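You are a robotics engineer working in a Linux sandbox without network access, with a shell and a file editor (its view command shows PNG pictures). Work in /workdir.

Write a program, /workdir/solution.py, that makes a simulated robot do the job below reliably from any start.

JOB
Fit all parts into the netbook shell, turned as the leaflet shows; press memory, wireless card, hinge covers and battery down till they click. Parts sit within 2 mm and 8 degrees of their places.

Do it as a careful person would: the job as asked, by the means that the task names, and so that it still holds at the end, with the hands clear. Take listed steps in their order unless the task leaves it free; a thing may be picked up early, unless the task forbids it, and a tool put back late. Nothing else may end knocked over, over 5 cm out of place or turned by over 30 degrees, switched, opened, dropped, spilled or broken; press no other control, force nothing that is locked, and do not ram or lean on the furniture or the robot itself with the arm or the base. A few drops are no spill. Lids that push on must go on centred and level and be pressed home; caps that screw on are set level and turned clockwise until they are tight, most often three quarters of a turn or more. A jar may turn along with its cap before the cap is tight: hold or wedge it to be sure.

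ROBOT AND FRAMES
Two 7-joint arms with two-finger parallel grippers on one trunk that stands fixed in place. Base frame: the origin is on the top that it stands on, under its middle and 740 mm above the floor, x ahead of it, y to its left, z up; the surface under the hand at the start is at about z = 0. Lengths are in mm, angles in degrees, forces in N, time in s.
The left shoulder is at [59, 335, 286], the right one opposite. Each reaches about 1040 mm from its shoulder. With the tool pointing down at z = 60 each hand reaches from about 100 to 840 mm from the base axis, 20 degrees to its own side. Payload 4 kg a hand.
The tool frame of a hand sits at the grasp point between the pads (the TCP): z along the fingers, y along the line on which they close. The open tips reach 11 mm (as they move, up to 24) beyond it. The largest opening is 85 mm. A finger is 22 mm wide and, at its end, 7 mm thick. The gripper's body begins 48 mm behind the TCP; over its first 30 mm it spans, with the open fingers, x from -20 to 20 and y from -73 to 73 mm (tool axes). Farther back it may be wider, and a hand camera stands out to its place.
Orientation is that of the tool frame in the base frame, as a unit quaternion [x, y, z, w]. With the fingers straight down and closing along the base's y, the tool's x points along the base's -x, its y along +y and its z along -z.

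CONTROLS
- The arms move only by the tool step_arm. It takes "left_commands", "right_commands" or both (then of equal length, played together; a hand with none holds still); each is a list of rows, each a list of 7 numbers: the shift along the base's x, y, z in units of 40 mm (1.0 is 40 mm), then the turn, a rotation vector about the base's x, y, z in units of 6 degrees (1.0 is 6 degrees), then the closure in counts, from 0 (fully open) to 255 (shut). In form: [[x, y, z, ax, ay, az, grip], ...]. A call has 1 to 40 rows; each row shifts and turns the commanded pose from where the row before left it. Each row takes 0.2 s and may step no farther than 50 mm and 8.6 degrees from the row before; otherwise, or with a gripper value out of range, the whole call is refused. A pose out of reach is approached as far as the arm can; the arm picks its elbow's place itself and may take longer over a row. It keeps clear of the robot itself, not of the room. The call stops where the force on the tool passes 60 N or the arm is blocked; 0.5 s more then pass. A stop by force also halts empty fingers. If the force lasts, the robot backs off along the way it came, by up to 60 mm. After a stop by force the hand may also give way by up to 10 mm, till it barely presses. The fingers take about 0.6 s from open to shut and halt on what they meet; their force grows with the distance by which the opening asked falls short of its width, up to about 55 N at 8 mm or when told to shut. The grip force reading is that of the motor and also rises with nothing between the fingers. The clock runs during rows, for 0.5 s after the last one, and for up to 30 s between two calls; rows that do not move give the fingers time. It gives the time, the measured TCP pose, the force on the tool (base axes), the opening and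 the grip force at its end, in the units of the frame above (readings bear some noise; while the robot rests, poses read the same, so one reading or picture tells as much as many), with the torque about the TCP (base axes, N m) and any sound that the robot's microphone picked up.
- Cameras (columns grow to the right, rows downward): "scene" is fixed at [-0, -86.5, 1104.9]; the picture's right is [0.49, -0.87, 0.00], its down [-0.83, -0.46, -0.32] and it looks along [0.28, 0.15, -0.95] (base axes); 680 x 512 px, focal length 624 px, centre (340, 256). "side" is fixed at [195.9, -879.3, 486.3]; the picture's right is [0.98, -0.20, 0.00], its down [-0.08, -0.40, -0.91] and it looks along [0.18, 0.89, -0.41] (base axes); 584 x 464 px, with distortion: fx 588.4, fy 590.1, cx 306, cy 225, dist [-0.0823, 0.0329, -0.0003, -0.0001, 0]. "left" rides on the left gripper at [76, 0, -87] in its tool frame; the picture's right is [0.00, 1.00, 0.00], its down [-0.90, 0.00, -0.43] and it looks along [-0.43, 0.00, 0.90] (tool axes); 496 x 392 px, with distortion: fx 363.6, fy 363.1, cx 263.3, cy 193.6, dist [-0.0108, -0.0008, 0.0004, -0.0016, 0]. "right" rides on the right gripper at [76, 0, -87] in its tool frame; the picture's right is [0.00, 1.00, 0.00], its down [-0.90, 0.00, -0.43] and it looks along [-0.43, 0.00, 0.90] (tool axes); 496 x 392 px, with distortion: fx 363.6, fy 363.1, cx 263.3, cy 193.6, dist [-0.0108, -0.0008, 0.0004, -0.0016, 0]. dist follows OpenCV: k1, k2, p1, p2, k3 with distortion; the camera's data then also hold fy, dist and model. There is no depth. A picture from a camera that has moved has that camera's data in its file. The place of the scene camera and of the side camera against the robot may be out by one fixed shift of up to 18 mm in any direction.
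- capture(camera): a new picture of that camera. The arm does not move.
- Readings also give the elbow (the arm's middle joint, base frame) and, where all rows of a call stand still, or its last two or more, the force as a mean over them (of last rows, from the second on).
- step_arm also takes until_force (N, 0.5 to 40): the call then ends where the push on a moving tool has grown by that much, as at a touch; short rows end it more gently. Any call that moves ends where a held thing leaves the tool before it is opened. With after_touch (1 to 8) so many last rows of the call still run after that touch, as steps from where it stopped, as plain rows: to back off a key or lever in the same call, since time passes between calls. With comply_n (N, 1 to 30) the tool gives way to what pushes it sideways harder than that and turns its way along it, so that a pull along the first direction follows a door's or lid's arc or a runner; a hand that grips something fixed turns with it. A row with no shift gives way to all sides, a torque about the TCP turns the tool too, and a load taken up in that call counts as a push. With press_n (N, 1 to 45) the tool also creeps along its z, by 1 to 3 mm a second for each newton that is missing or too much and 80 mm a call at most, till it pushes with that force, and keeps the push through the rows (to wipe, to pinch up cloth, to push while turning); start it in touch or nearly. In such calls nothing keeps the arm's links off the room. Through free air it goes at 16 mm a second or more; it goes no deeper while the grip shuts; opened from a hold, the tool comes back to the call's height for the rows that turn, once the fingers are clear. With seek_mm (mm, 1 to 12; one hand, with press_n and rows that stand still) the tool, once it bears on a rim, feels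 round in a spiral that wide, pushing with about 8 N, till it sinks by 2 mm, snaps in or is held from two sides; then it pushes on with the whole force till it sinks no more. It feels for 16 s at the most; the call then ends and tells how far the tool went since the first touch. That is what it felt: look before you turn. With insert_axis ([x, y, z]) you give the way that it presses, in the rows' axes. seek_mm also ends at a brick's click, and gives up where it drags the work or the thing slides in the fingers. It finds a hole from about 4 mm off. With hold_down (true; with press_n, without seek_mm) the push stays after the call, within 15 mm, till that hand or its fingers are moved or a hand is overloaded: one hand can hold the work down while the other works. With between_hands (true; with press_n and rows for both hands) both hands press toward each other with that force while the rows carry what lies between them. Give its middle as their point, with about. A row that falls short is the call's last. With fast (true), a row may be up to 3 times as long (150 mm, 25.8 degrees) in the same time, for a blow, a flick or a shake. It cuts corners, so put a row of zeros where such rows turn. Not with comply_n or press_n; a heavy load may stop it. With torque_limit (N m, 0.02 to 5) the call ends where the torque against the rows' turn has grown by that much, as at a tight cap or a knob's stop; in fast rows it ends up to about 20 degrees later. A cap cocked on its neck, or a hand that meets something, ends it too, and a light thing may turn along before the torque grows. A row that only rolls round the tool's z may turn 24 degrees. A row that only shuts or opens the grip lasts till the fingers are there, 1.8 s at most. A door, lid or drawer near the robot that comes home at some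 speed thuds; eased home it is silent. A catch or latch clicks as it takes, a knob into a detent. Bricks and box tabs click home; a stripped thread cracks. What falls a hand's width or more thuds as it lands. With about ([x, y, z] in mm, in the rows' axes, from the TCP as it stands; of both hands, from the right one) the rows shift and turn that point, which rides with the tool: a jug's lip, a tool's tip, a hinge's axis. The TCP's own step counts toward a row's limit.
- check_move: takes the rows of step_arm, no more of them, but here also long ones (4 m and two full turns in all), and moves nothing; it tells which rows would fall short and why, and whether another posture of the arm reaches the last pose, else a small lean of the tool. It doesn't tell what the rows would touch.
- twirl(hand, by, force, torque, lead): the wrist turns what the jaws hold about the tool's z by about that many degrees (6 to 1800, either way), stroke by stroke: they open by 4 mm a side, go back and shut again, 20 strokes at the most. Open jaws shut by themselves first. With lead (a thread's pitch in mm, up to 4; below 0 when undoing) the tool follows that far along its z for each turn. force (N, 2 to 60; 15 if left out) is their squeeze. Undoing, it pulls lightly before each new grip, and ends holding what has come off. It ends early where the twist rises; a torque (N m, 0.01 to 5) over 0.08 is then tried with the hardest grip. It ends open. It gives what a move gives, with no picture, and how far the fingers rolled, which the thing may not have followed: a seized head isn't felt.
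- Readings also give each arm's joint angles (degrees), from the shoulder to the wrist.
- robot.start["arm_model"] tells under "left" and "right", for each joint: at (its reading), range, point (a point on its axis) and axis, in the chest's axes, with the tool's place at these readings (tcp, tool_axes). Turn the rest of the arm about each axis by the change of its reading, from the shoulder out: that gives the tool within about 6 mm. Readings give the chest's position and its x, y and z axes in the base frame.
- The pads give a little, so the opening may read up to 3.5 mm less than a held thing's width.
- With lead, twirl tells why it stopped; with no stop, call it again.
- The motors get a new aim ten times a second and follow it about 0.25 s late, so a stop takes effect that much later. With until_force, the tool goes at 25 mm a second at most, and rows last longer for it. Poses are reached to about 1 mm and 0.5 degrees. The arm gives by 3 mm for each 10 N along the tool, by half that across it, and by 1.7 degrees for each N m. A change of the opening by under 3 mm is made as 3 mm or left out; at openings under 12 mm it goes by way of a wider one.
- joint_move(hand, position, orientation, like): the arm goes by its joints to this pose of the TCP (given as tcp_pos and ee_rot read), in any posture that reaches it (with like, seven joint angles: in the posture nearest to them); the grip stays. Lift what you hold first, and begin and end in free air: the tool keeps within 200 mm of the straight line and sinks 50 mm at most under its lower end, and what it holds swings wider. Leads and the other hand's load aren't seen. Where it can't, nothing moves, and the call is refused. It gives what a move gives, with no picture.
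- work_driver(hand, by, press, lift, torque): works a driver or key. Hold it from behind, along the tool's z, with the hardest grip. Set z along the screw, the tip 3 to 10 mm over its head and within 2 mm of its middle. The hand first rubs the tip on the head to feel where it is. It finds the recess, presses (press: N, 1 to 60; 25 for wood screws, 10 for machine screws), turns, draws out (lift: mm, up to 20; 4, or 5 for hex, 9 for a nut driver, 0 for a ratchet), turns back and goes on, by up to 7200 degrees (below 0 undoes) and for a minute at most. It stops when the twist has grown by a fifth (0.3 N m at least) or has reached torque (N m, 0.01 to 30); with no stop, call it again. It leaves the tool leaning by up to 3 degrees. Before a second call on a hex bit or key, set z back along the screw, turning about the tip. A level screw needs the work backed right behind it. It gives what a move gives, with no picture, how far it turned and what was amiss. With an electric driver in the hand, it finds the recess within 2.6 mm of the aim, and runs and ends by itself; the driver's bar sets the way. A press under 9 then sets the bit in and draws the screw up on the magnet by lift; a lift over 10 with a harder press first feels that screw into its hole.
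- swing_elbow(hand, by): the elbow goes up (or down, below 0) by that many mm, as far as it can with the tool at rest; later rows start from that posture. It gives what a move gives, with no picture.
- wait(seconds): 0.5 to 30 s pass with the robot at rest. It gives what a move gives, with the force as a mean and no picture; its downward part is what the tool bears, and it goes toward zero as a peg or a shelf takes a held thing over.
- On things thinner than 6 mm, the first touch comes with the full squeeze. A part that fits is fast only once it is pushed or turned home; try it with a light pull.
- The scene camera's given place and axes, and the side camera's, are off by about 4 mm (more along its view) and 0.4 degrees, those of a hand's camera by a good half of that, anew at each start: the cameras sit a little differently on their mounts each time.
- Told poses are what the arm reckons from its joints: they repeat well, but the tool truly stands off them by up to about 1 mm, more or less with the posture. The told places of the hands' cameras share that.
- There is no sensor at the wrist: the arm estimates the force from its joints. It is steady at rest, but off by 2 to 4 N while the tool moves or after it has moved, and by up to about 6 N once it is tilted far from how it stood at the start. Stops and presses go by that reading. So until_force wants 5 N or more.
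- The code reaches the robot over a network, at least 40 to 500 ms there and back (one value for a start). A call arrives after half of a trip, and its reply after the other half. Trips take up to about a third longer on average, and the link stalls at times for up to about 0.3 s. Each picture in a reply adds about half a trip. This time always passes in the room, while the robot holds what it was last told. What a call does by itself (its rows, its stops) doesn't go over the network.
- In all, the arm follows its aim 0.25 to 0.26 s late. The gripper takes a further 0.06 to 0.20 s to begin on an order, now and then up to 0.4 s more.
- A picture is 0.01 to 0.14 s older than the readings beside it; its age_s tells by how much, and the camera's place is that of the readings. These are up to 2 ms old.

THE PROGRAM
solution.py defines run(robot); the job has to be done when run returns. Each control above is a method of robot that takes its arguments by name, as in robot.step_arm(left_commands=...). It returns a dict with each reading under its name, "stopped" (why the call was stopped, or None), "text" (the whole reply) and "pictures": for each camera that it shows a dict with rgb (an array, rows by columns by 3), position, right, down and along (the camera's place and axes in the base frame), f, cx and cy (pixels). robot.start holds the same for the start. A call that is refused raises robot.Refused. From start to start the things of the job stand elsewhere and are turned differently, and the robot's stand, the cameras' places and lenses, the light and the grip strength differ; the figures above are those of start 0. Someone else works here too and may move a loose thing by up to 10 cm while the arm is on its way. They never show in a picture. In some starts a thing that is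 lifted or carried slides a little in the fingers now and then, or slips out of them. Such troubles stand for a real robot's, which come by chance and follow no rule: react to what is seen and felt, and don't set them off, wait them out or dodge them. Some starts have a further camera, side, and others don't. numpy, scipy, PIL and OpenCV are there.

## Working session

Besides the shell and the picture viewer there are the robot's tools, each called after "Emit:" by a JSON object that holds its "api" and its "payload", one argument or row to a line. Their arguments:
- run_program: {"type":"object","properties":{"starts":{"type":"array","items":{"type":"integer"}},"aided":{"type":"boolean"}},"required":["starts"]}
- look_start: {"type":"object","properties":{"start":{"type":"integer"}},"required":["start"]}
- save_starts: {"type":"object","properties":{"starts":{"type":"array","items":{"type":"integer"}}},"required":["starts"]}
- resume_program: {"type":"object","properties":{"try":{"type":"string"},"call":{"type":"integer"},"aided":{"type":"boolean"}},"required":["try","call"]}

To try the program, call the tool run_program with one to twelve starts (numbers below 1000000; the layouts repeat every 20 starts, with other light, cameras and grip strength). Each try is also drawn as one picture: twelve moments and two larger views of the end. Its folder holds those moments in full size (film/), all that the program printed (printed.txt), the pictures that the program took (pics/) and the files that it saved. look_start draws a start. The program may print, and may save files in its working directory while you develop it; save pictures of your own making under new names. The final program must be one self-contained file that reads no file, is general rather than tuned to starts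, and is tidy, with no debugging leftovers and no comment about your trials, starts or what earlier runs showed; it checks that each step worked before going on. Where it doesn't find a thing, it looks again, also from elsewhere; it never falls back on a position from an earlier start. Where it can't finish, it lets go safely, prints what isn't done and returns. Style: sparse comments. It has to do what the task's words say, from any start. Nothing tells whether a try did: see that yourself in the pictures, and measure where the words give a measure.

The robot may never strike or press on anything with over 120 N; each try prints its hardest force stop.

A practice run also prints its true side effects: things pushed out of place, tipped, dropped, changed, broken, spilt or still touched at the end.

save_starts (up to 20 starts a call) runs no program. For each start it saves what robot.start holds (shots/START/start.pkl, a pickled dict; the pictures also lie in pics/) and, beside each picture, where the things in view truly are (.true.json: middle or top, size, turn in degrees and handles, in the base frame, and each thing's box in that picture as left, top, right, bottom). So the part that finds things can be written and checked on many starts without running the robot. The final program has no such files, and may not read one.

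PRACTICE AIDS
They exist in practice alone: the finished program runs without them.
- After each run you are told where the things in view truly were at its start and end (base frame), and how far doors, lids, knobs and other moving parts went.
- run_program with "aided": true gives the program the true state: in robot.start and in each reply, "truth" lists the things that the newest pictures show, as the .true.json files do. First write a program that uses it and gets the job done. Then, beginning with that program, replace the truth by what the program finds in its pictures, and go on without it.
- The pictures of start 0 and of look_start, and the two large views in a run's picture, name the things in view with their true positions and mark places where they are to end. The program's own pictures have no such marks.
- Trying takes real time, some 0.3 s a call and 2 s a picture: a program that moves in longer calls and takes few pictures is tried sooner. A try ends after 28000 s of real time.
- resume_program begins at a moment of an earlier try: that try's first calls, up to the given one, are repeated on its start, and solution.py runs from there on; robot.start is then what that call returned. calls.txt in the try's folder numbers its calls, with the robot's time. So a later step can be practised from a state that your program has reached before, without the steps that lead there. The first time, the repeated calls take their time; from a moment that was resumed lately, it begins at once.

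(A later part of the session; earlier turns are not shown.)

```bash
cd /workdir && cat src/a_base.py src/b_stuff.py src/f_bench.py
```

```text
"""Fits the parts into the netbook shell, in the leaflet's order, guided by the hand cameras."""
import collections
import functools
import itertools
import math

import cv2
import numpy as np
from scipy import ndimage
from scipy.optimize import least_squares
from scipy.spatial import ConvexHull
from scipy.spatial.transform import Rotation


# ---------------------------------------------------------------- frames (mm, degrees)

UP = np.array([0.0, 0.0, 1.0])
DOWN = np.diag([-1.0, 1.0, -1.0])


def norm(v):
    return float(np.linalg.norm(v))


def unit(v):
    v = np.asarray(v, float)
    return v / np.maximum(np.linalg.norm(v, axis=-1, keepdims=True), 1e-12)


def turn(vector):
    return cv2.Rodrigues(np.radians(np.asarray(vector, float)))[0]


def turn_of(R):
    return Rotation.from_matrix(R).as_rotvec(degrees=True)


def rz(angle):
    return turn([0, 0, angle])


def frame(R=None, p=(0, 0, 0)):
    T = np.eye(4)
    if R is not None:
        T[:3, :3] = R
    T[:3, 3] = p
    return T


def flat(x, y, z=0.0, yaw=0.0):
    return frame(rz(yaw), (x, y, z))


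def inv(T):
    return frame(T[:3, :3].T, -T[:3, :3].T @ T[:3, 3])


def apply(T, points):
    return np.asarray(points, float) @ T[:3, :3].T + T[:3, 3]


def shifted(T, d):
    return frame(T[:3, :3], T[:3, 3] + d)


def raised(T, height):
    return shifted(T, UP * height)


def nudged(T, twist):
    """T after a small shift and turn that are given in its own axes."""
    return T @ frame(turn(twist[3:]), twist[:3])


def twist_between(A, B):
    D = inv(A) @ B
    return np.r_[D[:3, 3], turn_of(D[:3, :3])]


def yaw_of(T):
    return math.degrees(math.atan2(T[1, 0] - T[0, 1], T[0, 0] + T[1, 1]))


def tilt_of(T):
    return math.degrees(math.acos(np.clip(T[2, 2], -1, 1)))


def wrap(angle, period=360.0):
    return (angle + period / 2) % period - period / 2


def turn_onto(a, b):
    """The least turn that takes direction a to direction b."""
    axis = np.cross(a, b)
    if norm(axis) < 1e-9 and np.dot(a, b) < 0:
        return turn(180 * unit(np.cross(a, np.roll(a, 1) + [0.1, 0.2, 0.3])))
    return turn(unit(axis) * math.degrees(math.atan2(norm(axis), np.dot(a, b))))


# ---------------------------------------------------------------- shapes made of convex solids

class Solid:
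    def __init__(self, points, stuff, mark=False):
        self.points = np.asarray(points, float)
        self.stuff = stuff
        self.mark = mark

    def moved(self, T):
        return Solid(apply(T, self.points), self.stuff, self.mark)


def oblong(x, y, w, d):
    return np.array([[x + i * w / 2, y + j * d / 2] for i, j in ((-1, -1), (1, -1), (1, 1), (-1, 1))])


def circle(x, y, diameter, n=16):
    a = 2 * np.pi * (np.arange(n) + 0.5) / n
    r = diameter / 2 / math.cos(math.pi / n) ** 0.7
    return np.c_[x + r * np.cos(a), y + r * np.sin(a)]


def stack(stuff, *levels):
    return Solid(np.vstack([np.c_[outline, np.full(len(outline), z)] for outline, z in levels]), stuff)


def prism(stuff, outline, z0, z1):
    return stack(stuff, (outline, z0), (outline, z1))


def box(stuff, x, y, w, d, z0, z1):
    return prism(stuff, oblong(x, y, w, d), z0, z1)


def mark(stuff, outline, z, layer=1):
    """Something printed on a top face."""
    return Solid(prism(stuff, outline, z - 0.3, z + 0.03 * layer).points, stuff, True)


def scatter(solid, hull, spacing):
    """Evenly spread points on a solid's faces, as rows of place, normal, area and stuff."""
    shown = hull.simplices.min(1) >= solid.mark * len(solid.points) // 2
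    a, b, c = solid.points[hull.simplices[shown]].transpose(1, 0, 2)
    ends = np.cumsum(np.linalg.norm(np.cross(b - a, c - a), axis=1) / 2)
    k = np.arange(math.ceil(ends[-1] / spacing ** 2)) + 0.5
    at = k * ends[-1] / len(k)
    f = np.searchsorted(ends, at)
    begins = np.r_[0, ends[:-1]]
    u, v = np.sqrt((at - begins[f]) / (ends[f] - begins[f]))[:, None], (k * 0.618034 % 1)[:, None]
    return np.c_[a[f] + u * (b[f] + v * (c[f] - b[f]) - a[f]), hull.equations[shown][f, :3],
                 np.tile([ends[-1] / len(k), STUFFS.index(solid.stuff)], (len(k), 1))]


class Model:
    """A rigid thing: its planes for ray casting, and points along its edges and on its faces."""

    def __init__(self, solids, spacing=2.0):
        self.solids = solids
        self.corners = np.vstack([s.points for s in solids])
        self.low, self.high = self.corners.min(0), self.corners.max(0)
        self.stuffs = np.array([STUFFS.index(s.stuff) for s in solids])
        self.middles = np.array([(s.points.min(0) + s.points.max(0)) / 2 for s in solids])
        self.radii = np.array([np.linalg.norm(s.points - m, axis=1).max() for s, m in zip(solids, self.middles)])
        self.planes, edges, faces, first = [], [], [], 0
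        for solid in solids:
            hull = ConvexHull(solid.points)
            planes = hull.equations
            self.planes.append(planes[np.unique(planes.round(4), axis=0, return_index=True)[1]])
            faces.append(scatter(solid, hull, spacing))
            for f, others in enumerate(hull.neighbors):
                for g in others[others > f]:
                    a, b = np.intersect1d(hull.simplices[f], hull.simplices[g])
                    facing = planes[f, :3] @ planes[g, :3]
                    on_top = min(a, b) >= len(solid.points) // 2
                    if facing < 0.9995 and (on_top or not solid.mark):
                        n = max(1, round(norm(solid.points[a] - solid.points[b]) / spacing))
                        edges += [np.r_[first + a, first + b, (k + 0.5) / n, planes[f, :3], planes[g, :3]]
                                  for k in range(n)]
            first += len(solid.points)
        edges = np.array(edges)
        self.ends, self.share = edges[:, :2].astype(int), edges[:, 2:3]
        self.sides = edges[:, 3:].reshape(-1, 2, 3)
        a, b = self.corners[self.ends[:, 0]], self.corners[self.ends[:, 1]]
        self.edge_points, self.edge_ways = a + self.share * (b - a), unit(b - a)
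        owners = np.repeat(np.arange(len(solids)), [len(s.points) for s in solids])[self.ends[::8, 0]]
        self.wires = [np.vstack([s.points, self.edge_points[::8][owners == k]]) for k, s in enumerate(solids)]
        self.skin, self.normals, self.areas, self.skin_stuffs = self.bare_faces(np.vstack(faces))
        self.cloud = np.vstack([self.corners, self.edge_points, self.skin])
        self.middle, self.size = (self.low + self.high) / 2, self.high - self.low
        self.radius = norm(self.size) / 2

    def bare_faces(self, faces):
        outside = faces[:, :3] + 0.01 * faces[:, 3:6]
        bare = np.ones(len(faces), bool)
        for planes in self.planes:
            bare &= (outside @ planes[:, :3].T + planes[:, 3]).max(1) > 0
        return faces[bare, :3], faces[bare, 3:6], faces[bare, 6], faces[bare, 7].astype(int)

    def seen_from_above(self, T):
        return np.vstack([self.corners, self.edge_points, self.skin[self.normals @ T[2, :3] > 0.2]])

    def cast(self, origin, rays):
        """Per ray: the distance to the first solid, its stuff (-1: none) and its normal there."""
        depth = np.full(len(rays), np.inf)
        stuff = np.full(len(rays), -1)
        normal = np.zeros((len(rays), 3))
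        to = self.middles - origin
        near = (to ** 2).sum(1) - (rays @ to.T) ** 2 <= self.radii ** 2 + 1e-6
        for k in np.flatnonzero(near.any(0)):
            i = np.flatnonzero(near[:, k])
            planes = self.planes[k]
            slope = rays[i] @ planes[:, :3].T
            slope[np.abs(slope) < 1e-9] = 1e-9
            t = -(planes[:, :3] @ origin + planes[:, 3]) / slope
            enter = np.where(slope < 0, t, -np.inf)
            face, t_in = enter.argmax(1), enter.max(1)
            hit = (t_in < np.where(slope > 0, t, np.inf).min(1)) & (t_in > 0) & (t_in < depth[i])
            i = i[hit]
            depth[i], stuff[i], normal[i] = t_in[hit], self.stuffs[k], planes[face[hit], :3]
        return depth, stuff, normal


class Assembly(Model):
    """The edges and solids of several things together, in the frame of the first."""

    def __init__(self, things):
        parts = [(thing.kind.model, inv(things[0].pose) @ thing.pose) for thing in things]
        self.planes = [planes @ inv(T) for model, T in parts for planes in model.planes]
        fields = [(model.stuffs, model.radii, apply(T, model.middles), apply(T, model.edge_points),
                   model.edge_ways @ T[:3, :3].T, model.sides @ T[:3, :3].T) for model, T in parts]
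        self.stuffs, self.radii, self.middles, self.edge_points, self.edge_ways, self.sides = map(np.concatenate, zip(*fields))

# ---------------------------------------------------------------- what the things look like

# Per stuff: its colour, how much darker and brighter light and shade make it, and how much its saturation varies.
LOOKS = {
    'black': ((61, 60, 58), 0.25, 1.6, 0.03), 'white': ((208, 207, 199), 0.55, 1.2, 0.01),
    'grey': ((104, 103, 101), 0.45, 1.15, 0.03), 'metal': ((186, 185, 183), 0.33, 1.4, 0.05),
    'green': ((55, 102, 66), 0.5, 1.25, 0.13), 'gold': ((212, 183, 95), 0.6, 1.2, 0.11),
    'red': ((168, 58, 50), 0.35, 1.2, 0.25), 'purple': ((122, 70, 142), 0.35, 1.2, 0.15),
    'yellow': ((212, 176, 54), 0.4, 1.15, 0.19), 'orange': ((216, 132, 54), 0.5, 1.15, 0.19),
    'copper': ((135, 74, 40), 0.35, 1.7, 0.17), 'blue': ((70, 98, 160), 0.5, 1.2, 0.1),
    'mat': ((75, 112, 142), 0.5, 1.25, 0.04), 'wood': ((186, 160, 117), 0.42, 1.25, 0.05),
    'hole': ((46, 45, 43), 0.2, 1.7, 0.05), 'label': ((215, 214, 207), 0.55, 1.2, 0.01),
    'print': ((131, 130, 128), 0.4, 1.7, 0.01), 'worktop': ((150, 150, 144), 0.5, 1.3, 0.02),
    'mirror': ((172, 163, 146), 0.4, 1.5, 0.12),
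}
STUFFS = list(LOOKS)
COLOURS = np.array([look[0] for look in LOOKS.values()], float)
TONE_LOW, TONE_STEP, TONE_BINS = np.array([2.6, -1.0, -1.5]), np.array([0.1, 0.02, 0.02]), (32, 128, 128)


def tone_of(rgb):
    """Brightness, redness and blueness, all as logarithms."""
    r, g, b = np.moveaxis(np.log(rgb + 10), -1, 0)
    return np.stack([(r + g + b) / 3, r - g, b - g], -1)


def tone_code(rgb):
    bins = ((tone_of(rgb) - TONE_LOW) / TONE_STEP).astype(np.int32)
    return np.ravel_multi_index(np.moveaxis(bins, -1, 0), TONE_BINS, mode='clip').astype(np.int32)


def likeness_of(colour, darkest, brightest, spread):
    """Per tone code, from 0 to 1: how much it looks like this stuff."""
    light, red, blue = np.ix_(*[low + step * (np.arange(n) + 0.5) for low, step, n in zip(TONE_LOW, TONE_STEP, TONE_BINS)])
    low, usual, high = tone_of(np.outer([darkest, 1, brightest], colour))[:, 0]
    shaded = tone_of((np.exp(light[..., None]) - 10) / (np.exp(usual) - 10) * colour)
    red, blue, hue = red - shaded[..., 1], blue - shaded[..., 2], np.arctan2(shaded[..., 2], shaded[..., 1])
    grain = 0.02 + 1.3 / np.exp(light)
    far = (((light - np.clip(light, low, high)) / 0.1) ** 2
           + ((red * np.cos(hue) + blue * np.sin(hue)) / (grain + spread)) ** 2
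           + ((blue * np.cos(hue) - red * np.sin(hue)) / (grain + 0.3 * spread)) ** 2)
    return (1 / (1 + (far / 6) ** 2)).astype(np.float32).ravel()


LIKENESS = np.array([likeness_of(*look) for look in LOOKS.values()])

# ---------------------------------------------------------------- what stands on the bench

UNSEEN = 285.0


class Thing:
    def __init__(self, kind, pose):
        self.kind, self.pose = kind, pose
        self.seat = None
        self.studied = False

    @property
    def range(self):
        """From how far it is best looked at."""
        return 150 + self.kind.model.radius

    @property
    def middle(self):
        return apply(self.pose, self.kind.model.middle)

    def cloud(self):
        return apply(self.pose, self.kind.model.seen_from_above(self.pose))


class Seat:
    """A part's place: on which thing, where in its frame, and how high the walls or pegs round it stand."""

    def __init__(self, kind, on, x, y, z, rim):
        self.kind, self.on, self.place, self.rim = kind, on, flat(x, y, z), rim
        self.thing = None
        self.clicked = False

    def poses(self):
        return [self.on.thing.pose @ self.place @ T for T in self.kind.alike()]

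    def nearest(self, T):
        """The pose in this seat that is turned most like T."""
        best = max(self.poses(), key=lambda S: np.trace(S[:3, :3].T @ T[:3, :3]))
        best = raised(best, CLICK_TRAVEL * (self.kind in CLICKING and not self.clicked))
        return best if self.kind.turns else best @ flat(0, 0, 0, yaw_of(inv(best) @ T))

    def takes(self, T):
        """Whether a part in this pose lies in this seat."""
        off = twist_between(*(pose @ frame(None, self.kind.model.middle) for pose in (self.nearest(T), T)))
        return norm(off[:2]) < 1.3 and abs(off[2]) < 1.4 and norm(off[3:]) < 1.5 + 60 / self.kind.model.radius


def leaflet_seats(shell):
    """The places in the order in which the leaflet fills them."""
    board = Seat(BOARD, shell, -53, -8, 5.7, 6.5)
    hinges = [Seat(HINGE, shell, x, 62, 3.5, 7.5) for x in (-114, 114)]
    return [Seat(SPEAKER, shell, -114, -71, 3.5, 3), Seat(SPEAKER, shell, 114, -71, 3.5, 3),
            Seat(READER, shell, -50, -72, 3.6, 3), Seat(DRIVE, shell, 55, -64, 3.4, 3.1),
            Seat(PORT, shell, 102, -24, 5.8, 6.2), Seat(INLET, shell, 117, 20, 3.4, 3.1),
            Seat(BUFFER, shell, 19, -64, 3.1, 10), Seat(BUFFER, shell, 91, -64, 3.1, 10),
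            board,
            Seat(COIN, board, -32, -24, 3.1, 1.9), Seat(WIRELESS, board, 46, 22, 4.3, 1.5), Seat(MEMORY, board, 24, -24, 4.4, 1.5),
            Seat(FAN, shell, 52, 9, 3.4, 3.1), Seat(SINK, board, -22, 17, 3.4, 8.1),
            *hinges, *[Seat(COVER, hinge, 0, 0, 2.6, 14.5) for hinge in hinges],
            Seat(BATTERY, shell, 0, 63, 4.2, 2)]


class Bench:
    """The known things, and a map of how high anything else may stand."""

    CELL = 5.0
    CORNER = np.array([-500.0, -1200.0])
    SHAPE = (360, 480)

    def __init__(self, posts):
        self.things = []
        self.mistaken = []
        self.table = 0.0
        self.rng = np.random.default_rng(0)
        self.grid = self.CORNER + self.CELL * (np.moveaxis(np.indices(self.SHAPE), 0, -1) + 0.5)
        self.posts = np.zeros(self.SHAPE)
        for middle, radius, height in posts:
            self.posts[np.linalg.norm(self.grid - middle[:2], axis=-1) < radius] = height
        self.uneven = np.zeros(self.SHAPE, bool)
        self.barred = self.posts
        self.hull = np.maximum(self.posts, UNSEEN)

    def place_wall(self, shell):
        """Keeps the arms away from whatever stands behind the leaflet."""
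        behind = (self.grid - shell[:2, 3]) @ shell[:2, 1] * np.sign(shell[:2, 1] @ shell[:2, 3]) - 345
        self.barred = np.maximum(self.posts, np.where(behind > 0, UNSEEN + 12 * behind, 0))
        self.hull = np.maximum(self.barred, UNSEEN)

    def loose(self):
        return [thing for thing in self.things if thing.kind.grips and not thing.seat]

    def cells(self, points):
        ij = np.clip((points[..., :2] - self.CORNER) // self.CELL, 0, np.array(self.SHAPE) - 1).astype(int)
        return ij[..., 0], ij[..., 1]

    def screens(self, kind, pose, own=(), below=()):
        """What may hide a thing's edges, each with the distance behind an edge within which it spoils that edge."""
        def listed(view):
            found, eye = own_fingers(view), view.camera[:3, 3]
            for other in self.things:
                a, b = apply(pose, kind.model.middle) - eye, other.middle - eye
                if (other not in own and other.kind is not MAT
                        and norm(unit(a) - unit(b)) < kind.model.radius / norm(a) + other.kind.model.radius / norm(b)):
                    found.append((other.kind.model, other.pose, -0.5 if other in below or other.kind is SHELL else 2.0))
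            return found
        return listed

    def ground(self, points):
        """The height of the table or the mat under these points."""
        heights = np.full(points.shape[:-1], self.table)
        for mat in (thing.pose for thing in self.things if thing.kind is MAT):
            heights[(np.abs((points[..., :2] - mat[:2, 3]) @ mat[:2, :2]) < MAT.model.high[:2]).all(-1)] += MAT_THICKNESS
        return heights

    def gap_under(self, kind, pose):
        points = apply(pose, kind.model.edge_points)
        return (points[:, 2] - self.ground(points)).min()

    def heights(self, without=None):
        heights = np.maximum(self.hull, self.table)
        for thing in self.things:
            if thing is not without:
                points = thing.cloud()
                np.maximum.at(heights, self.cells(points), points[:, 2])
        return ndimage.grey_dilation(heights, 3)

    def headroom(self, heights, poses, points):
        """Per pose: how far these points of the hand stay above everything."""
        poses = np.array(poses)
        p = points @ poses[:, :3, :3].transpose(0, 2, 1) + poses[:, None, :3, 3]
        return (p[..., 2] - heights[self.cells(p)]).min(1)

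    def cloud(self, middle, reach, without=None):
        """Points on everything near middle, the table included."""
        steps = np.arange(-reach, reach, 3.0)
        ground = np.stack(np.meshgrid(middle[0] + steps, middle[1] + steps, [0.0]), -1).reshape(-1, 3)
        ground[:, 2] = np.maximum(self.hull[self.cells(ground)], self.table)
        points = np.vstack([ground] + [t.cloud() for t in self.things if t is not without
                                       and norm(t.middle - middle) < 1.5 * reach + t.kind.model.radius])
        return points[(np.abs(points[:, :2] - middle[:2]) < reach).all(1)]
```

```bash
cd /workdir && cat src/h_plan.py src/i_search.py
```

```text
# ---------------------------------------------------------------- choosing a grasp and a place to set down

RELEASE = 1.7
LEAST_DEPTH = 4.7


class Grasp:
    """The tool turned by R on a grip, and shifted across it by offset; tips is where they first reach the faces."""

    def __init__(self, kind, grip, R, face, offset):
        self.R, self.width = R, grip.size[1]
        self.x, z = (face @ R[:, ::2] - [offset, 0]).T
        self.x, z = self.x[np.abs(self.x) <= 11], z[np.abs(self.x) <= 11]
        self.usable = len(z) > 0 and abs(self.x.mean()) < 6.5
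        if self.usable:
            self.z = z - z.min() + 0.25
            self.tips = frame(R, grip.middle + R @ [offset, 0, z.min() - 0.25])
            self.deepest = min(10.0, self.z.max() + 0.25)
            self.balance = apply(inv(self.tips), kind.model.middle)[0]
            self.base = grip.cost

    def cost(self, depth):
        held = self.z <= depth
        bite = 2 * (depth - self.z[held].mean()) if held.any() else 0.0
        if bite < 0.9:
            return math.inf
        x = self.x[held]
        return (self.base + 7 / bite + 0.06 * abs(x.mean() - self.balance) + 0.08 * abs(x.mean())
                + 0.04 * max(0.0, 14 - np.ptp(x)))

    def tool(self, depth):
        return backed(self.tips, tip_reach(self.width) - depth)


@functools.lru_cache(maxsize=None)
def grasps_of(kind):
    """Lists of grasps, one list for each way of turning the tool."""
    families = []
    for grip in kind.grips:
        up = UP if abs(grip.axis[2]) < 0.5 else np.array([0.0, 1.0, 0.0])
        u, v = (np.linspace(0.25 - s / 2, s / 2 - 0.25, max(2, round(s / step))) for s, step in zip(grip.size[::2], (1, 0.5)))
        face = (u[:, None, None] * np.cross(grip.axis, up) + v[:, None] * up).reshape(-1, 3)
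        for y, pitch in itertools.product((grip.axis, -grip.axis), np.arange(32) * 11.25):
            z = turn(pitch * y) @ -up
            families.append((np.c_[np.cross(y, z), y, z], grip, face))
    return families


def room(cloud, tips, width, spare, margin, inner):
    """How much further the fingers, opened by spare a side, could go in before they met the cloud."""
    q = (cloud - tips[:3, 3]) @ tips[:3, :3]
    x, y = np.abs(q[:, 0]), np.abs(q[:, 1]) - width / 2
    beyond = y - spare - 7 - margin
    lift = np.where((beyond > 0) | (x > 11 + margin), 13 + np.maximum(beyond, 0) / 0.64, 0)
    return (q[:, 2] + lift)[(y > inner) & (beyond < 23) & (x < 13 + margin)].min(initial=99.0)


class Plan:
    """Take the thing with hand, the tool at grasp in its frame, and bring it to target; seat is None on a detour.
    The fingers stand off by spare before they shut, and touch down with the thing still drop above its target."""

    def __init__(self, cost, hand, family, grasp, width, spare, drop, target, seat):
        self.cost, self.hand, self.family, self.grasp = cost, hand, family, grasp
        self.width, self.spare, self.drop, self.target, self.seat = width, spare, drop, target, seat


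class Planner:
    OFFSETS = (0, 2, -2, 4, -4, 6, -6, 9, -9, 12, -12, 14.5, -14.5)

    def __init__(self, bench, hands, thing, penalties):
        self.bench, self.hands, self.thing, self.penalties = bench, hands, thing, penalties
        self.kind = thing.kind
        self.heights = bench.heights(thing)
        self.around = bench.cloud(thing.middle, self.kind.model.radius + 42, thing)
        self.own = thing.cloud()
        self.families = grasps_of(self.kind)
        self.picks = functools.lru_cache(maxsize=None)(self.picks)
        self.strains = {}

    def rough_tool(self, family, pose):
        R, grip, _ = self.families[family]
        return pose @ backed(frame(R, grip.middle), tip_reach(grip.size[1]))

    def strain(self, hand, T):
        key = hand.side, (T.round(2) + 0.0).tobytes()
        if key not in self.strains:
            self.strains[key] = max(hand.strain(T), hand.strain(backed(T, 30))) + hand.parked + self.penalties[hand]
        return self.strains[key]

    def clear(self, T):
        return self.bench.headroom(self.heights, [T, backed(T, 30), raised(T, 30)], WRIST.cloud).min() > 4

    def picks(self, family):
        """For one way of turning the tool: each grasp with the depth that the fingers reach, their spare and its cost."""
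        R, grip, face = self.families[family]
        found = []
        for offset in self.OFFSETS:
            grasp = Grasp(self.kind, grip, R, face, offset)
            if not grasp.usable:
                continue
            tips = self.thing.pose @ grasp.tips
            for spare, margin, cost in ((4.0, 1.5, 0.0), (2.5, 1.0, 0.7), (1.7, 0.5, 1.6)):
                depth = min(grasp.deepest, room(self.around, tips, grasp.width, spare, margin, -margin) - 0.4,
                            room(self.own, tips, grasp.width, spare, margin, 0.5) - 0.4)
                if grasp.cost(depth) < math.inf:
                    found.append((grasp, depth, spare, cost))
                if depth == grasp.deepest:
                    break
        return found

    def best_grasp(self, family, target, cloud, drop):
        """The cheapest grasp of a family that has room both where the thing lies and at target."""
        best, there = None, {}
        for grasp, depth, spare, cost in self.picks(family):
            if grasp not in there:
                there[grasp] = room(cloud, target @ grasp.tips, grasp.width, RELEASE, 0.6, -0.6) - 0.5
            depth = min(depth, max(there[grasp], min(LEAST_DEPTH, there[grasp] + drop)))
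            cost += grasp.cost(depth) + 0.5 * max(0.0, depth - there[grasp])
            if cost < (best[0] if best else math.inf):
                best = cost, grasp.tool(depth), grasp.width, spare, max(0.0, depth - there[grasp] - 0.5)
        if best and self.clear(self.thing.pose @ best[1]) and self.clear(target @ best[1]):
            return best
        return None

    def choose(self, options, cloud_at, seat):
        best = None
        for cost, hand, family, target in sorted(options, key=lambda option: option[0])[:400]:
            if best and cost + 0.7 >= best.cost:
                break
            found = self.best_grasp(family, target, cloud_at(target), 2.8 if seat else 0.0)
            if found and (not best or cost + found[0] < best.cost):
                best = Plan(cost + found[0], hand, family, *found[1:], target, seat)
        return best

    def takes(self, most_lean):
        """Each hand and family with which the thing is in reach where it lies, and the cost of that."""
        for family in range(len(self.families)):
            T = self.rough_tool(family, self.thing.pose)
            if lean_of(T) < most_lean and abs(T[2, 1]) < 0.62:
                for hand in self.hands:
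                    cost = self.strain(hand, T) + lean_of(T) / 15 + self.families[family][1].cost + self.penalties[hand, family]
                    if cost < math.inf:
                        yield hand, family, cost

    def straight(self, seat):
        """The best plan that takes the thing right to its seat, or None."""
        options, targets = [], seat.poses()
        for hand, family, cost in self.takes(42):
            winding = hand.posture(self.rough_tool(family, self.thing.pose)).winding
            for target in targets:
                if (target[2, :3] @ self.families[family][0][:, 2]) < -0.92:
                    T = self.rough_tool(family, target)
                    more = self.strain(hand, T) + lean_of(T) / 7
                    if more < math.inf:
                        options.append((cost + more + abs(hand.posture(T).winding - winding) / 200, hand, family, target))
        cloud = self.bench.cloud(apply(targets[0], self.kind.model.middle), self.kind.model.radius + 42, self.thing)
        return self.choose(options, lambda target: cloud, seat)

    def outcome(self, family):
        """The cost and the tool's pitch with which the thing is best set down in this grasp, upright if it can be."""
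        options = [(math.inf, 0.0)]
        for pitch in np.arange(-3, 5) * 11.25:
            rest, fall = self.kind.resting(self.families[family][0] @ tool_turn(0, pitch)[2])
            if fall < (24 if rest[2] > 0.9 else 13):
                options.append((25 * (1 - rest[2]) + abs(pitch) / 15 + fall / 5, pitch))
        return min(options)

    def detour(self, seat):
        """The best plan that sets the thing down in a free spot, from where it is easier to fit; or None."""
        goal = seat.poses()[0][:3, 3]
        spots = {hand: free_spots(self.bench, self.heights, self.hands, hand, self.thing, goal) for hand in self.hands}
        takes = []
        for hand, family, cost in self.takes(52):
            more, pitch = self.outcome(family)
            if more < math.inf and spots[hand]:
                takes.append((cost + more + spots[hand][0][0], hand, family, pitch, cost + more))
        options = []
        takes = (take for take in sorted(takes, key=lambda take: take[0])
                 if any(self.clear(self.thing.pose @ pick[0].tool(pick[1])) for pick in self.picks(take[2])[:2]))
        for _, hand, family, pitch, cost in itertools.islice(takes, 12):
            for (more, spot), yaw in itertools.product(spots[hand], range(0, 360, 30)):
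                target = lying(self.kind, tool_turn(yaw, pitch) @ self.families[family][0].T, spot)
                more += self.strain(hand, self.rough_tool(family, target)) + 2 * norm(turn_of(
                    seat.nearest(target)[:3, :3] @ target[:3, :3].T)) / 180
                if more < math.inf:
                    options.append((cost + more, hand, family, target))
        cloud = functools.lru_cache(maxsize=None)(
            lambda x, y: self.bench.cloud(np.array([x, y, 0]), self.kind.model.radius + 42, self.thing))
        return self.choose(options, lambda target: cloud(*apply(target, self.kind.model.middle)[:2].round()), None)


def lying(kind, R, spot):
    """The pose turned by R in which the middle is over spot and the lowest corner level with it."""
    p = spot - R @ kind.model.middle
    p[2] = spot[2] - (kind.model.corners @ R[2]).min()
    return frame(R, p)


def free_spots(bench, heights, hands, hand, thing, goal):
    """A few flat, free spots that hand reaches, each with a cost that is low where the way on to goal is easy."""
    def strain(arm, p):
        span = np.linalg.norm(p + UP * (arm.wrist + 25) - arm.shoulder, axis=-1)
        return (np.maximum(0, span - 560) + np.maximum(0, 380 - span)) / 50 + np.where((span > 700) | (span < 270), 50, 0)

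    levels = bench.table + np.array([MAT_THICKNESS, 0.0])
    free = bench.CELL * np.array([ndimage.distance_transform_edt((np.abs(heights - level) < 1) & ~bench.uneven)
                                  for level in levels])
    p = np.dstack([bench.grid, levels[free.argmax(0)]])
    need = thing.kind.model.radius + 12
    cost = (strain(hand, p) + np.min([strain(arm, p) + strain(arm, goal) for arm in hands], 0) + free.argmax(0)
            + np.maximum(0, need + 70 - free.max(0)) / 30 + np.linalg.norm(p - goal, axis=-1) / 300)
    outlying = (free.argmax(0) == 1) & (np.linalg.norm(p - bench.things[0].middle, axis=-1) > 300)
    cost[outlying | (free.max(0) < need) | (np.linalg.norm(p - thing.middle, axis=-1) < 30)] = math.inf
    spots = []
    while len(spots) < 4 and cost.min() < 50:
        ij = np.unravel_index(cost.argmin(), cost.shape)
        spots.append((cost[ij], p[ij]))
        cost[np.linalg.norm(p - p[ij], axis=-1) < 70] = math.inf
    return spots


# ---------------------------------------------------------------- finding parts

class Sighting:
    """A guess at a thing, with how well its colours and its edges agree with the pictures."""

    def __init__(self, kind, pose, edges, views, gap):
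        self.kind, self.pose, self.edges, self.views = kind, pose, edges, views
        rest, fall = kind.resting(pose[2, :3])
        self.oddness = 0.04 * (fall > 0.5) + 0.05 * (rest[2] < 0.9) + 0.03 * np.clip(gap - 2.5, 0, 5) * (kind.model.size[2] > 7)
        self.middle = apply(self.pose, kind.model.middle)
        self.judge()

    def judge(self):
        model = self.kind.model
        gained, area = colour_match(model, self.pose[None], self.views, 1500)
        self.colours = gained[0] / max(area[0], 1.0)
        spill = []
        for view in self.views:
            wide = max(4, round(4 * view.f[0] / norm(self.middle - view.camera[:3, 3])))
            at = np.flatnonzero(view.silhouette(model, self.pose, wide) & ~view.silhouette(model, self.pose, 1) & view.open)
            spill += list(np.maximum(view.news(self.kind.stuff, at), 0))
        self.spill = np.mean(spill or [0])
        self.quality = self.colours + self.edges - 1.5 * self.spill - self.oddness
        self.merit = (self.quality - 0.4 * (len(self.views) < 2)) * (area[0] / len(self.views)) ** 0.2


def colour_match(model, poses, views, most):
    """Per pose: the area in which the model accounts for the pictures better than what is known, and its whole area."""
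    step = max(1, len(model.skin) // most)
    points = np.c_[model.skin, np.ones(len(model.skin))][::step].T.astype(np.float32)
    faces = (model.normals * model.areas[:, None] * step)[::step].T.astype(np.float32)
    gained, area = np.zeros(len(poses)), np.zeros(len(poses))
    for view in views:
        A = (inv(view.camera) @ poses).astype(np.float32)
        to_eye = -unit(np.einsum('njk,nj->nk', A[:, :3, :3], A[:, :3, 3])).astype(np.float32)
        at = view.index(*(A[:, k] @ points for k in range(3)))
        weight = np.maximum(to_eye @ faces, 0) * view.open.take(at)
        gained += (weight * view.news(model.skin_stuffs[::step], at)).sum(1)
        area += weight.sum(1)
    return gained, area


def poses_from(kind, states, table):
    """A state is x, y, the lowest corner's height, the yaw, the tilt about x and y, and the number of the rest."""
    model = kind.model
    rests = np.array([turn_onto(rest, UP) for rest in kind.rests])[states[:, 6].astype(int)]
    tilts, yaws = (Rotation.from_rotvec(v, degrees=True) for v in (states[:, [4, 5, 5]] * [1, 1, 0], np.outer(states[:, 3], UP)))
    poses = np.tile(np.eye(4), (len(states), 1, 1))
    poses[:, :3, :3] = R = (tilts * yaws).as_matrix() @ rests
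    poses[:, :2, 3] = states[:, :2] - (R @ model.middle)[:, :2]
    poses[:, 2, 3] = table + states[:, 2] - (R[:, 2] @ model.corners.T).min(1)
    return poses


def rough_poses(kind, spot, spread, views, table, rng):
    """Poses near spot whose colours match well: half of them lying flat, half tilted, on each of the kind's rests."""
    n, kept, tries = 500, 6, 14
    tilt = 16 if kind.model.radius < 45 else 7
    groups = np.array(list(itertools.product(range(len(kind.rests)), (0, 1))))
    rest, tilted = np.repeat(groups, n, 0).T
    N = len(rest)
    states = np.c_[rng.normal(spot[:2], spread, (N, 2)), rng.choice([0, 8, 8, 15], N), rng.uniform(0, 360, N),
                   rng.normal(0, tilt, (N, 2)) * tilted[:, None], rest]
    scores = colour_match(kind.model, poses_from(kind, states, table), views, 120)[0]
    best = (np.argsort(-scores.reshape(-1, n))[:, :kept] + n * np.arange(len(groups))[:, None]).ravel()
    states, tilted = states[best], tilted[best]
    for scale in np.geomspace(1, 0.1, 11):
        steps = rng.normal(0, scale, (len(states), tries, 7)) * [spread / 2 + 1, spread / 2 + 1, 4, 14, tilt / 2, tilt / 2, 0]
        steps *= rng.random(steps.shape) < 0.6
        steps[:, :, 4:6] *= tilted[:, None, None]
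        steps[:, 0] = 0
        trials = states[:, None] + steps
        trials[..., 2] = np.clip(trials[..., 2], 0, 32)
        trials[..., 4:6] = np.clip(trials[..., 4:6], -40, 40)
        scores = colour_match(kind.model, poses_from(kind, trials.reshape(-1, 7), table), views, 260)[0].reshape(-1, tries)
        states, scores = trials[np.arange(len(states)), scores.argmax(1)], scores.max(1)
    poses, found = poses_from(kind, states, table), []
    leading = (scores.reshape(-1, kept) == scores.reshape(-1, kept).max(1, keepdims=True)).ravel()
    for k in np.lexsort([-scores, ~leading]):
        if scores[k] > 0.7 * scores.max() and not any(
                tilted[k] == t and kind.apart(poses[k], T) < 2.5 + kind.model.radius / 12 for T, t in found):
            found.append((poses[k], tilted[k]))
    return found


def best_views(views, spot, radius, most=4):
    """The views that show spot best, from sides that differ."""
    shown = {view: view.shows(spot, radius) for view in views}
    left, chosen = [view for view in views if shown[view] > 0.5], []

    def cost(view):
        way = spot - view.camera[:3, 3]
        alike = [max(0.0, 1 - norm(unit(way) - unit(spot - other.camera[:3, 3])) / 0.4) for other in chosen]
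        return norm(way) / 300 + 2 * unit(way)[2] + sum(alike) - 4 * shown[view]

    while left and len(chosen) < most:
        chosen.append(min(left, key=cost))
        left.remove(chosen[-1])
    return chosen


def sightings(bench, kind, spot, spread, views, most, guesses=()):
    """The likely poses of a thing of this kind near spot, best first."""
    fits = []
    for T, tilted in [(T, True) for T in guesses] + rough_poses(kind, spot, spread, views, bench.table, bench.rng)[:most]:
        slack = stiffness_in(T, apply(T, kind.model.middle), (3, 3, 3, *[8 if tilted else 0.02] * 2, 8))
        fits.append(fit_edges(kind.model, T, views, (5, 3, 1.5, 1)[kind.model.radius < 30:], slack, bench.screens(kind, T)))
    length = max([1] + [fit.count for fit in fits])
    found = [Sighting(kind, fit.pose, 0.3 + (fit.score - 0.3) * fit.count / length, views, bench.gap_under(kind, fit.pose))
             for fit in fits]
    return sorted(found, key=lambda sighting: -sighting.quality)


def contrast(kind, pose, views):
    """How plainly the views show a block's signs if it has this pose, or None if none of them faces a camera."""
    found = []
    for sign, view in itertools.product(kind.signs, views):
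        dark, light = apply(pose, sign.dark), apply(pose, sign.light)
        facing = unit(view.camera[:3, 3] - dark[0]) @ pose[:3, :3] @ sign.normal
        if facing > 0.33 and view.open.take(view.find(light)).all():
            dark, light = (sample(view.image, view.project(points)[None]).mean() for points in (dark, light))
            found.append((math.log((light + 5) / (dark + 5)), facing ** 2))
    return np.average([value for value, _ in found], weights=[weight for _, weight in found]) if found else None


def likely_spots(bench, kind, views, count):
    """Places where the views show unaccounted colours in about the amounts that this kind has."""
    model = kind.model
    areas = np.bincount(model.skin_stuffs, model.areas * np.maximum(model.normals[:, 2], 0))
    stuffs = np.flatnonzero(areas > 0.04 * areas.sum())
    points = np.dstack([bench.grid, np.full(bench.SHAPE, bench.table + 6 + 0.7 * model.high[2])])
    news, seen = np.zeros((len(stuffs) + 1, *bench.SHAPE)), np.zeros(bench.SHAPE)
    for view in views:
        at = view.find(points)
        shown = view.open.take(at)
        weight = unit(points[shown] - view.camera[:3, 3])[:, 2] ** 6
        news[:, shown] += weight * np.vstack([np.maximum(view.news(stuffs[:, None], at[shown]), 0), view.known.take(at[shown])])
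        seen[shown] += weight
    news /= seen + 0.2
    side = 2 * round(max(model.size[:2]) / 2 / bench.CELL) + 1
    inner, outer = (ndimage.uniform_filter(news, (1, n, n)) * (n * bench.CELL) ** 2 for n in (side, side + 6))
    clear = (outer - inner)[-1] / (((side + 6) ** 2 - side ** 2) * bench.CELL ** 2)
    score = np.minimum(inner[:-1], areas[stuffs, None, None]).sum(0) / areas[stuffs].sum() * clear ** 2
    score = ndimage.uniform_filter(score, max(1, side // 3))
    spots = []
    while len(spots) < count and score.max() > 0.03:
        spots.append(points[np.unravel_index(score.argmax(), score.shape)])
        score[np.linalg.norm(points - spots[-1], axis=-1) < 0.8 * model.radius + 9] = 0
    return spots


def detect(bench, wanted, views):
    """Adds to the bench as many of the wanted kinds as the views show, the big ones first."""
    wanted = list(wanted)
    for least in (60, 25, 0):
        kinds = list(dict.fromkeys(kind for kind in wanted if kind.model.radius > least))
        if not kinds:
            continue
        for view in views:
            view.account(bench.things)
        found = []
        for kind in kinds:
            for spot in likely_spots(bench, kind, views, wanted.count(kind) + 4):
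                chosen = best_views(views, spot, 0.8 * kind.model.radius + 5)
                if chosen:
                    found += sightings(bench, kind, spot, 3 + kind.model.radius / 7, chosen, 6)[:1]
        while found:
            best = max(found, key=lambda sighting: sighting.merit)
            found.remove(best)
            good = best.kind in wanted and best.quality > 0.6 and best.colours > 0.15 and sum(
                kind is best.kind and norm(spot - best.middle) < 15 for kind, spot in bench.mistaken) < 2
            note('  seen' if good else '  not' if best.colours > 0.1 else None, best.kind.name, best.middle, 'c%.2f e%.2f s%.2f q%.2f' % (best.colours, best.edges, best.spill, best.quality), len(best.views))
            if good:
                wanted.remove(best.kind)
                bench.things.append(Thing(best.kind, best.pose))
                rivals = [s for s in found if norm(s.middle - best.middle) < s.kind.model.radius + best.kind.model.radius]
                for view in {view for rival in rivals for view in rival.views}:
                    view.account(bench.things)
                for rival in rivals:
                    rival.judge()
        wanted = [kind for kind in wanted if kind not in kinds]


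# ---------------------------------------------------------------- finding out where the room is free

def see_through(view, bench, worktops=False):
    """The pixels that show only the table and known things, or else the grey worktops next to it."""
    view.account(bench.things)
    strange = view.known < 0.72
    per_mm = view.f[0] / (view.camera[2, 3] - bench.table)
    if worktops:
        grey = (cv2.medianBlur(LIKENESS[STUFFS.index('worktop')][view.code], 5) > 0.6).astype(np.uint8)
        strange &= cv2.morphologyEx(grey, cv2.MORPH_OPEN, disc(round(12 * per_mm))) == 0
    for thing in bench.things:
        if thing.kind is not MAT:
            strange &= ~view.silhouette(thing.kind.model, thing.pose, round(2.5 * per_mm))
    strange = cv2.morphologyEx(strange.astype(np.uint8), cv2.MORPH_OPEN, disc(round(3.2 * per_mm)))
    return (cv2.morphologyEx(strange, cv2.MORPH_CLOSE, disc(5)) == 0) & view.open


def carved(bench, views, reach=700, worktops=False):
    """Per cell: the height up to which something unknown may stand on it."""
    ground = bench.ground(bench.grid).ravel()
    places, hull = bench.grid.reshape(-1, 2), np.full(ground.shape, UNSEEN)
    for view in views:
        clear = see_through(view, bench, worktops)
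        cells = np.flatnonzero(np.linalg.norm(places - view.camera[:2, 3], axis=1) < reach)
        for level in np.r_[0:40:4, 40:UNSEEN:12]:
            cells = cells[hull[cells] > ground[cells] + level]
            free = cells[clear.take(view.find(np.c_[places[cells], ground[cells] + level]))]
            hull[free] = ground[free] + level if level else bench.table
    return hull.reshape(bench.SHAPE)


def leaflet_ramp(bench, views, shell):
    """The heights of the leaflet that leans back behind the shell, or 0; views from the side would look under it."""
    def foot(x, y):
        return (np.abs(x) < 210) & (y > 0) & (y < 30), (np.abs(x) < 245) & (y > -25) & (y < 30) & ((y < 0) | (np.abs(x) > 220))

    strange = mosaic(bench, views, 0.0, lambda view: 1.0 - 2.0 * see_through(view, bench))
    strange[np.linalg.norm(bench.grid - apply(shell, [0, 200, 0])[:2], axis=-1) > 400] = 0
    score, guess = best_match(bench, strange, foot, yaw_of(shell) + np.arange(-16, 17, 2))
    if score < 1.0:
        return np.zeros(bench.SHAPE)
    fit = fit_edges(LEAFLET, guess, views, (8, 4, 2), (8, 8, 0.1, 1, 0.1, 3), own_fingers)
    note('leaflet', score, fit.score, twist_between(shell, guess)[[0, 1, 5]], twist_between(shell, fit.pose))
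    x, y = np.moveaxis((bench.grid - fit.pose[:2, 3]) @ fit.pose[:2, :2], -1, 0)
    return np.where((np.abs(x) < LEAFLET.high[0] + 5) & (y > -6) & (y < 300), np.clip(8 + 2.1 * y, 5, UNSEEN), 0)
```

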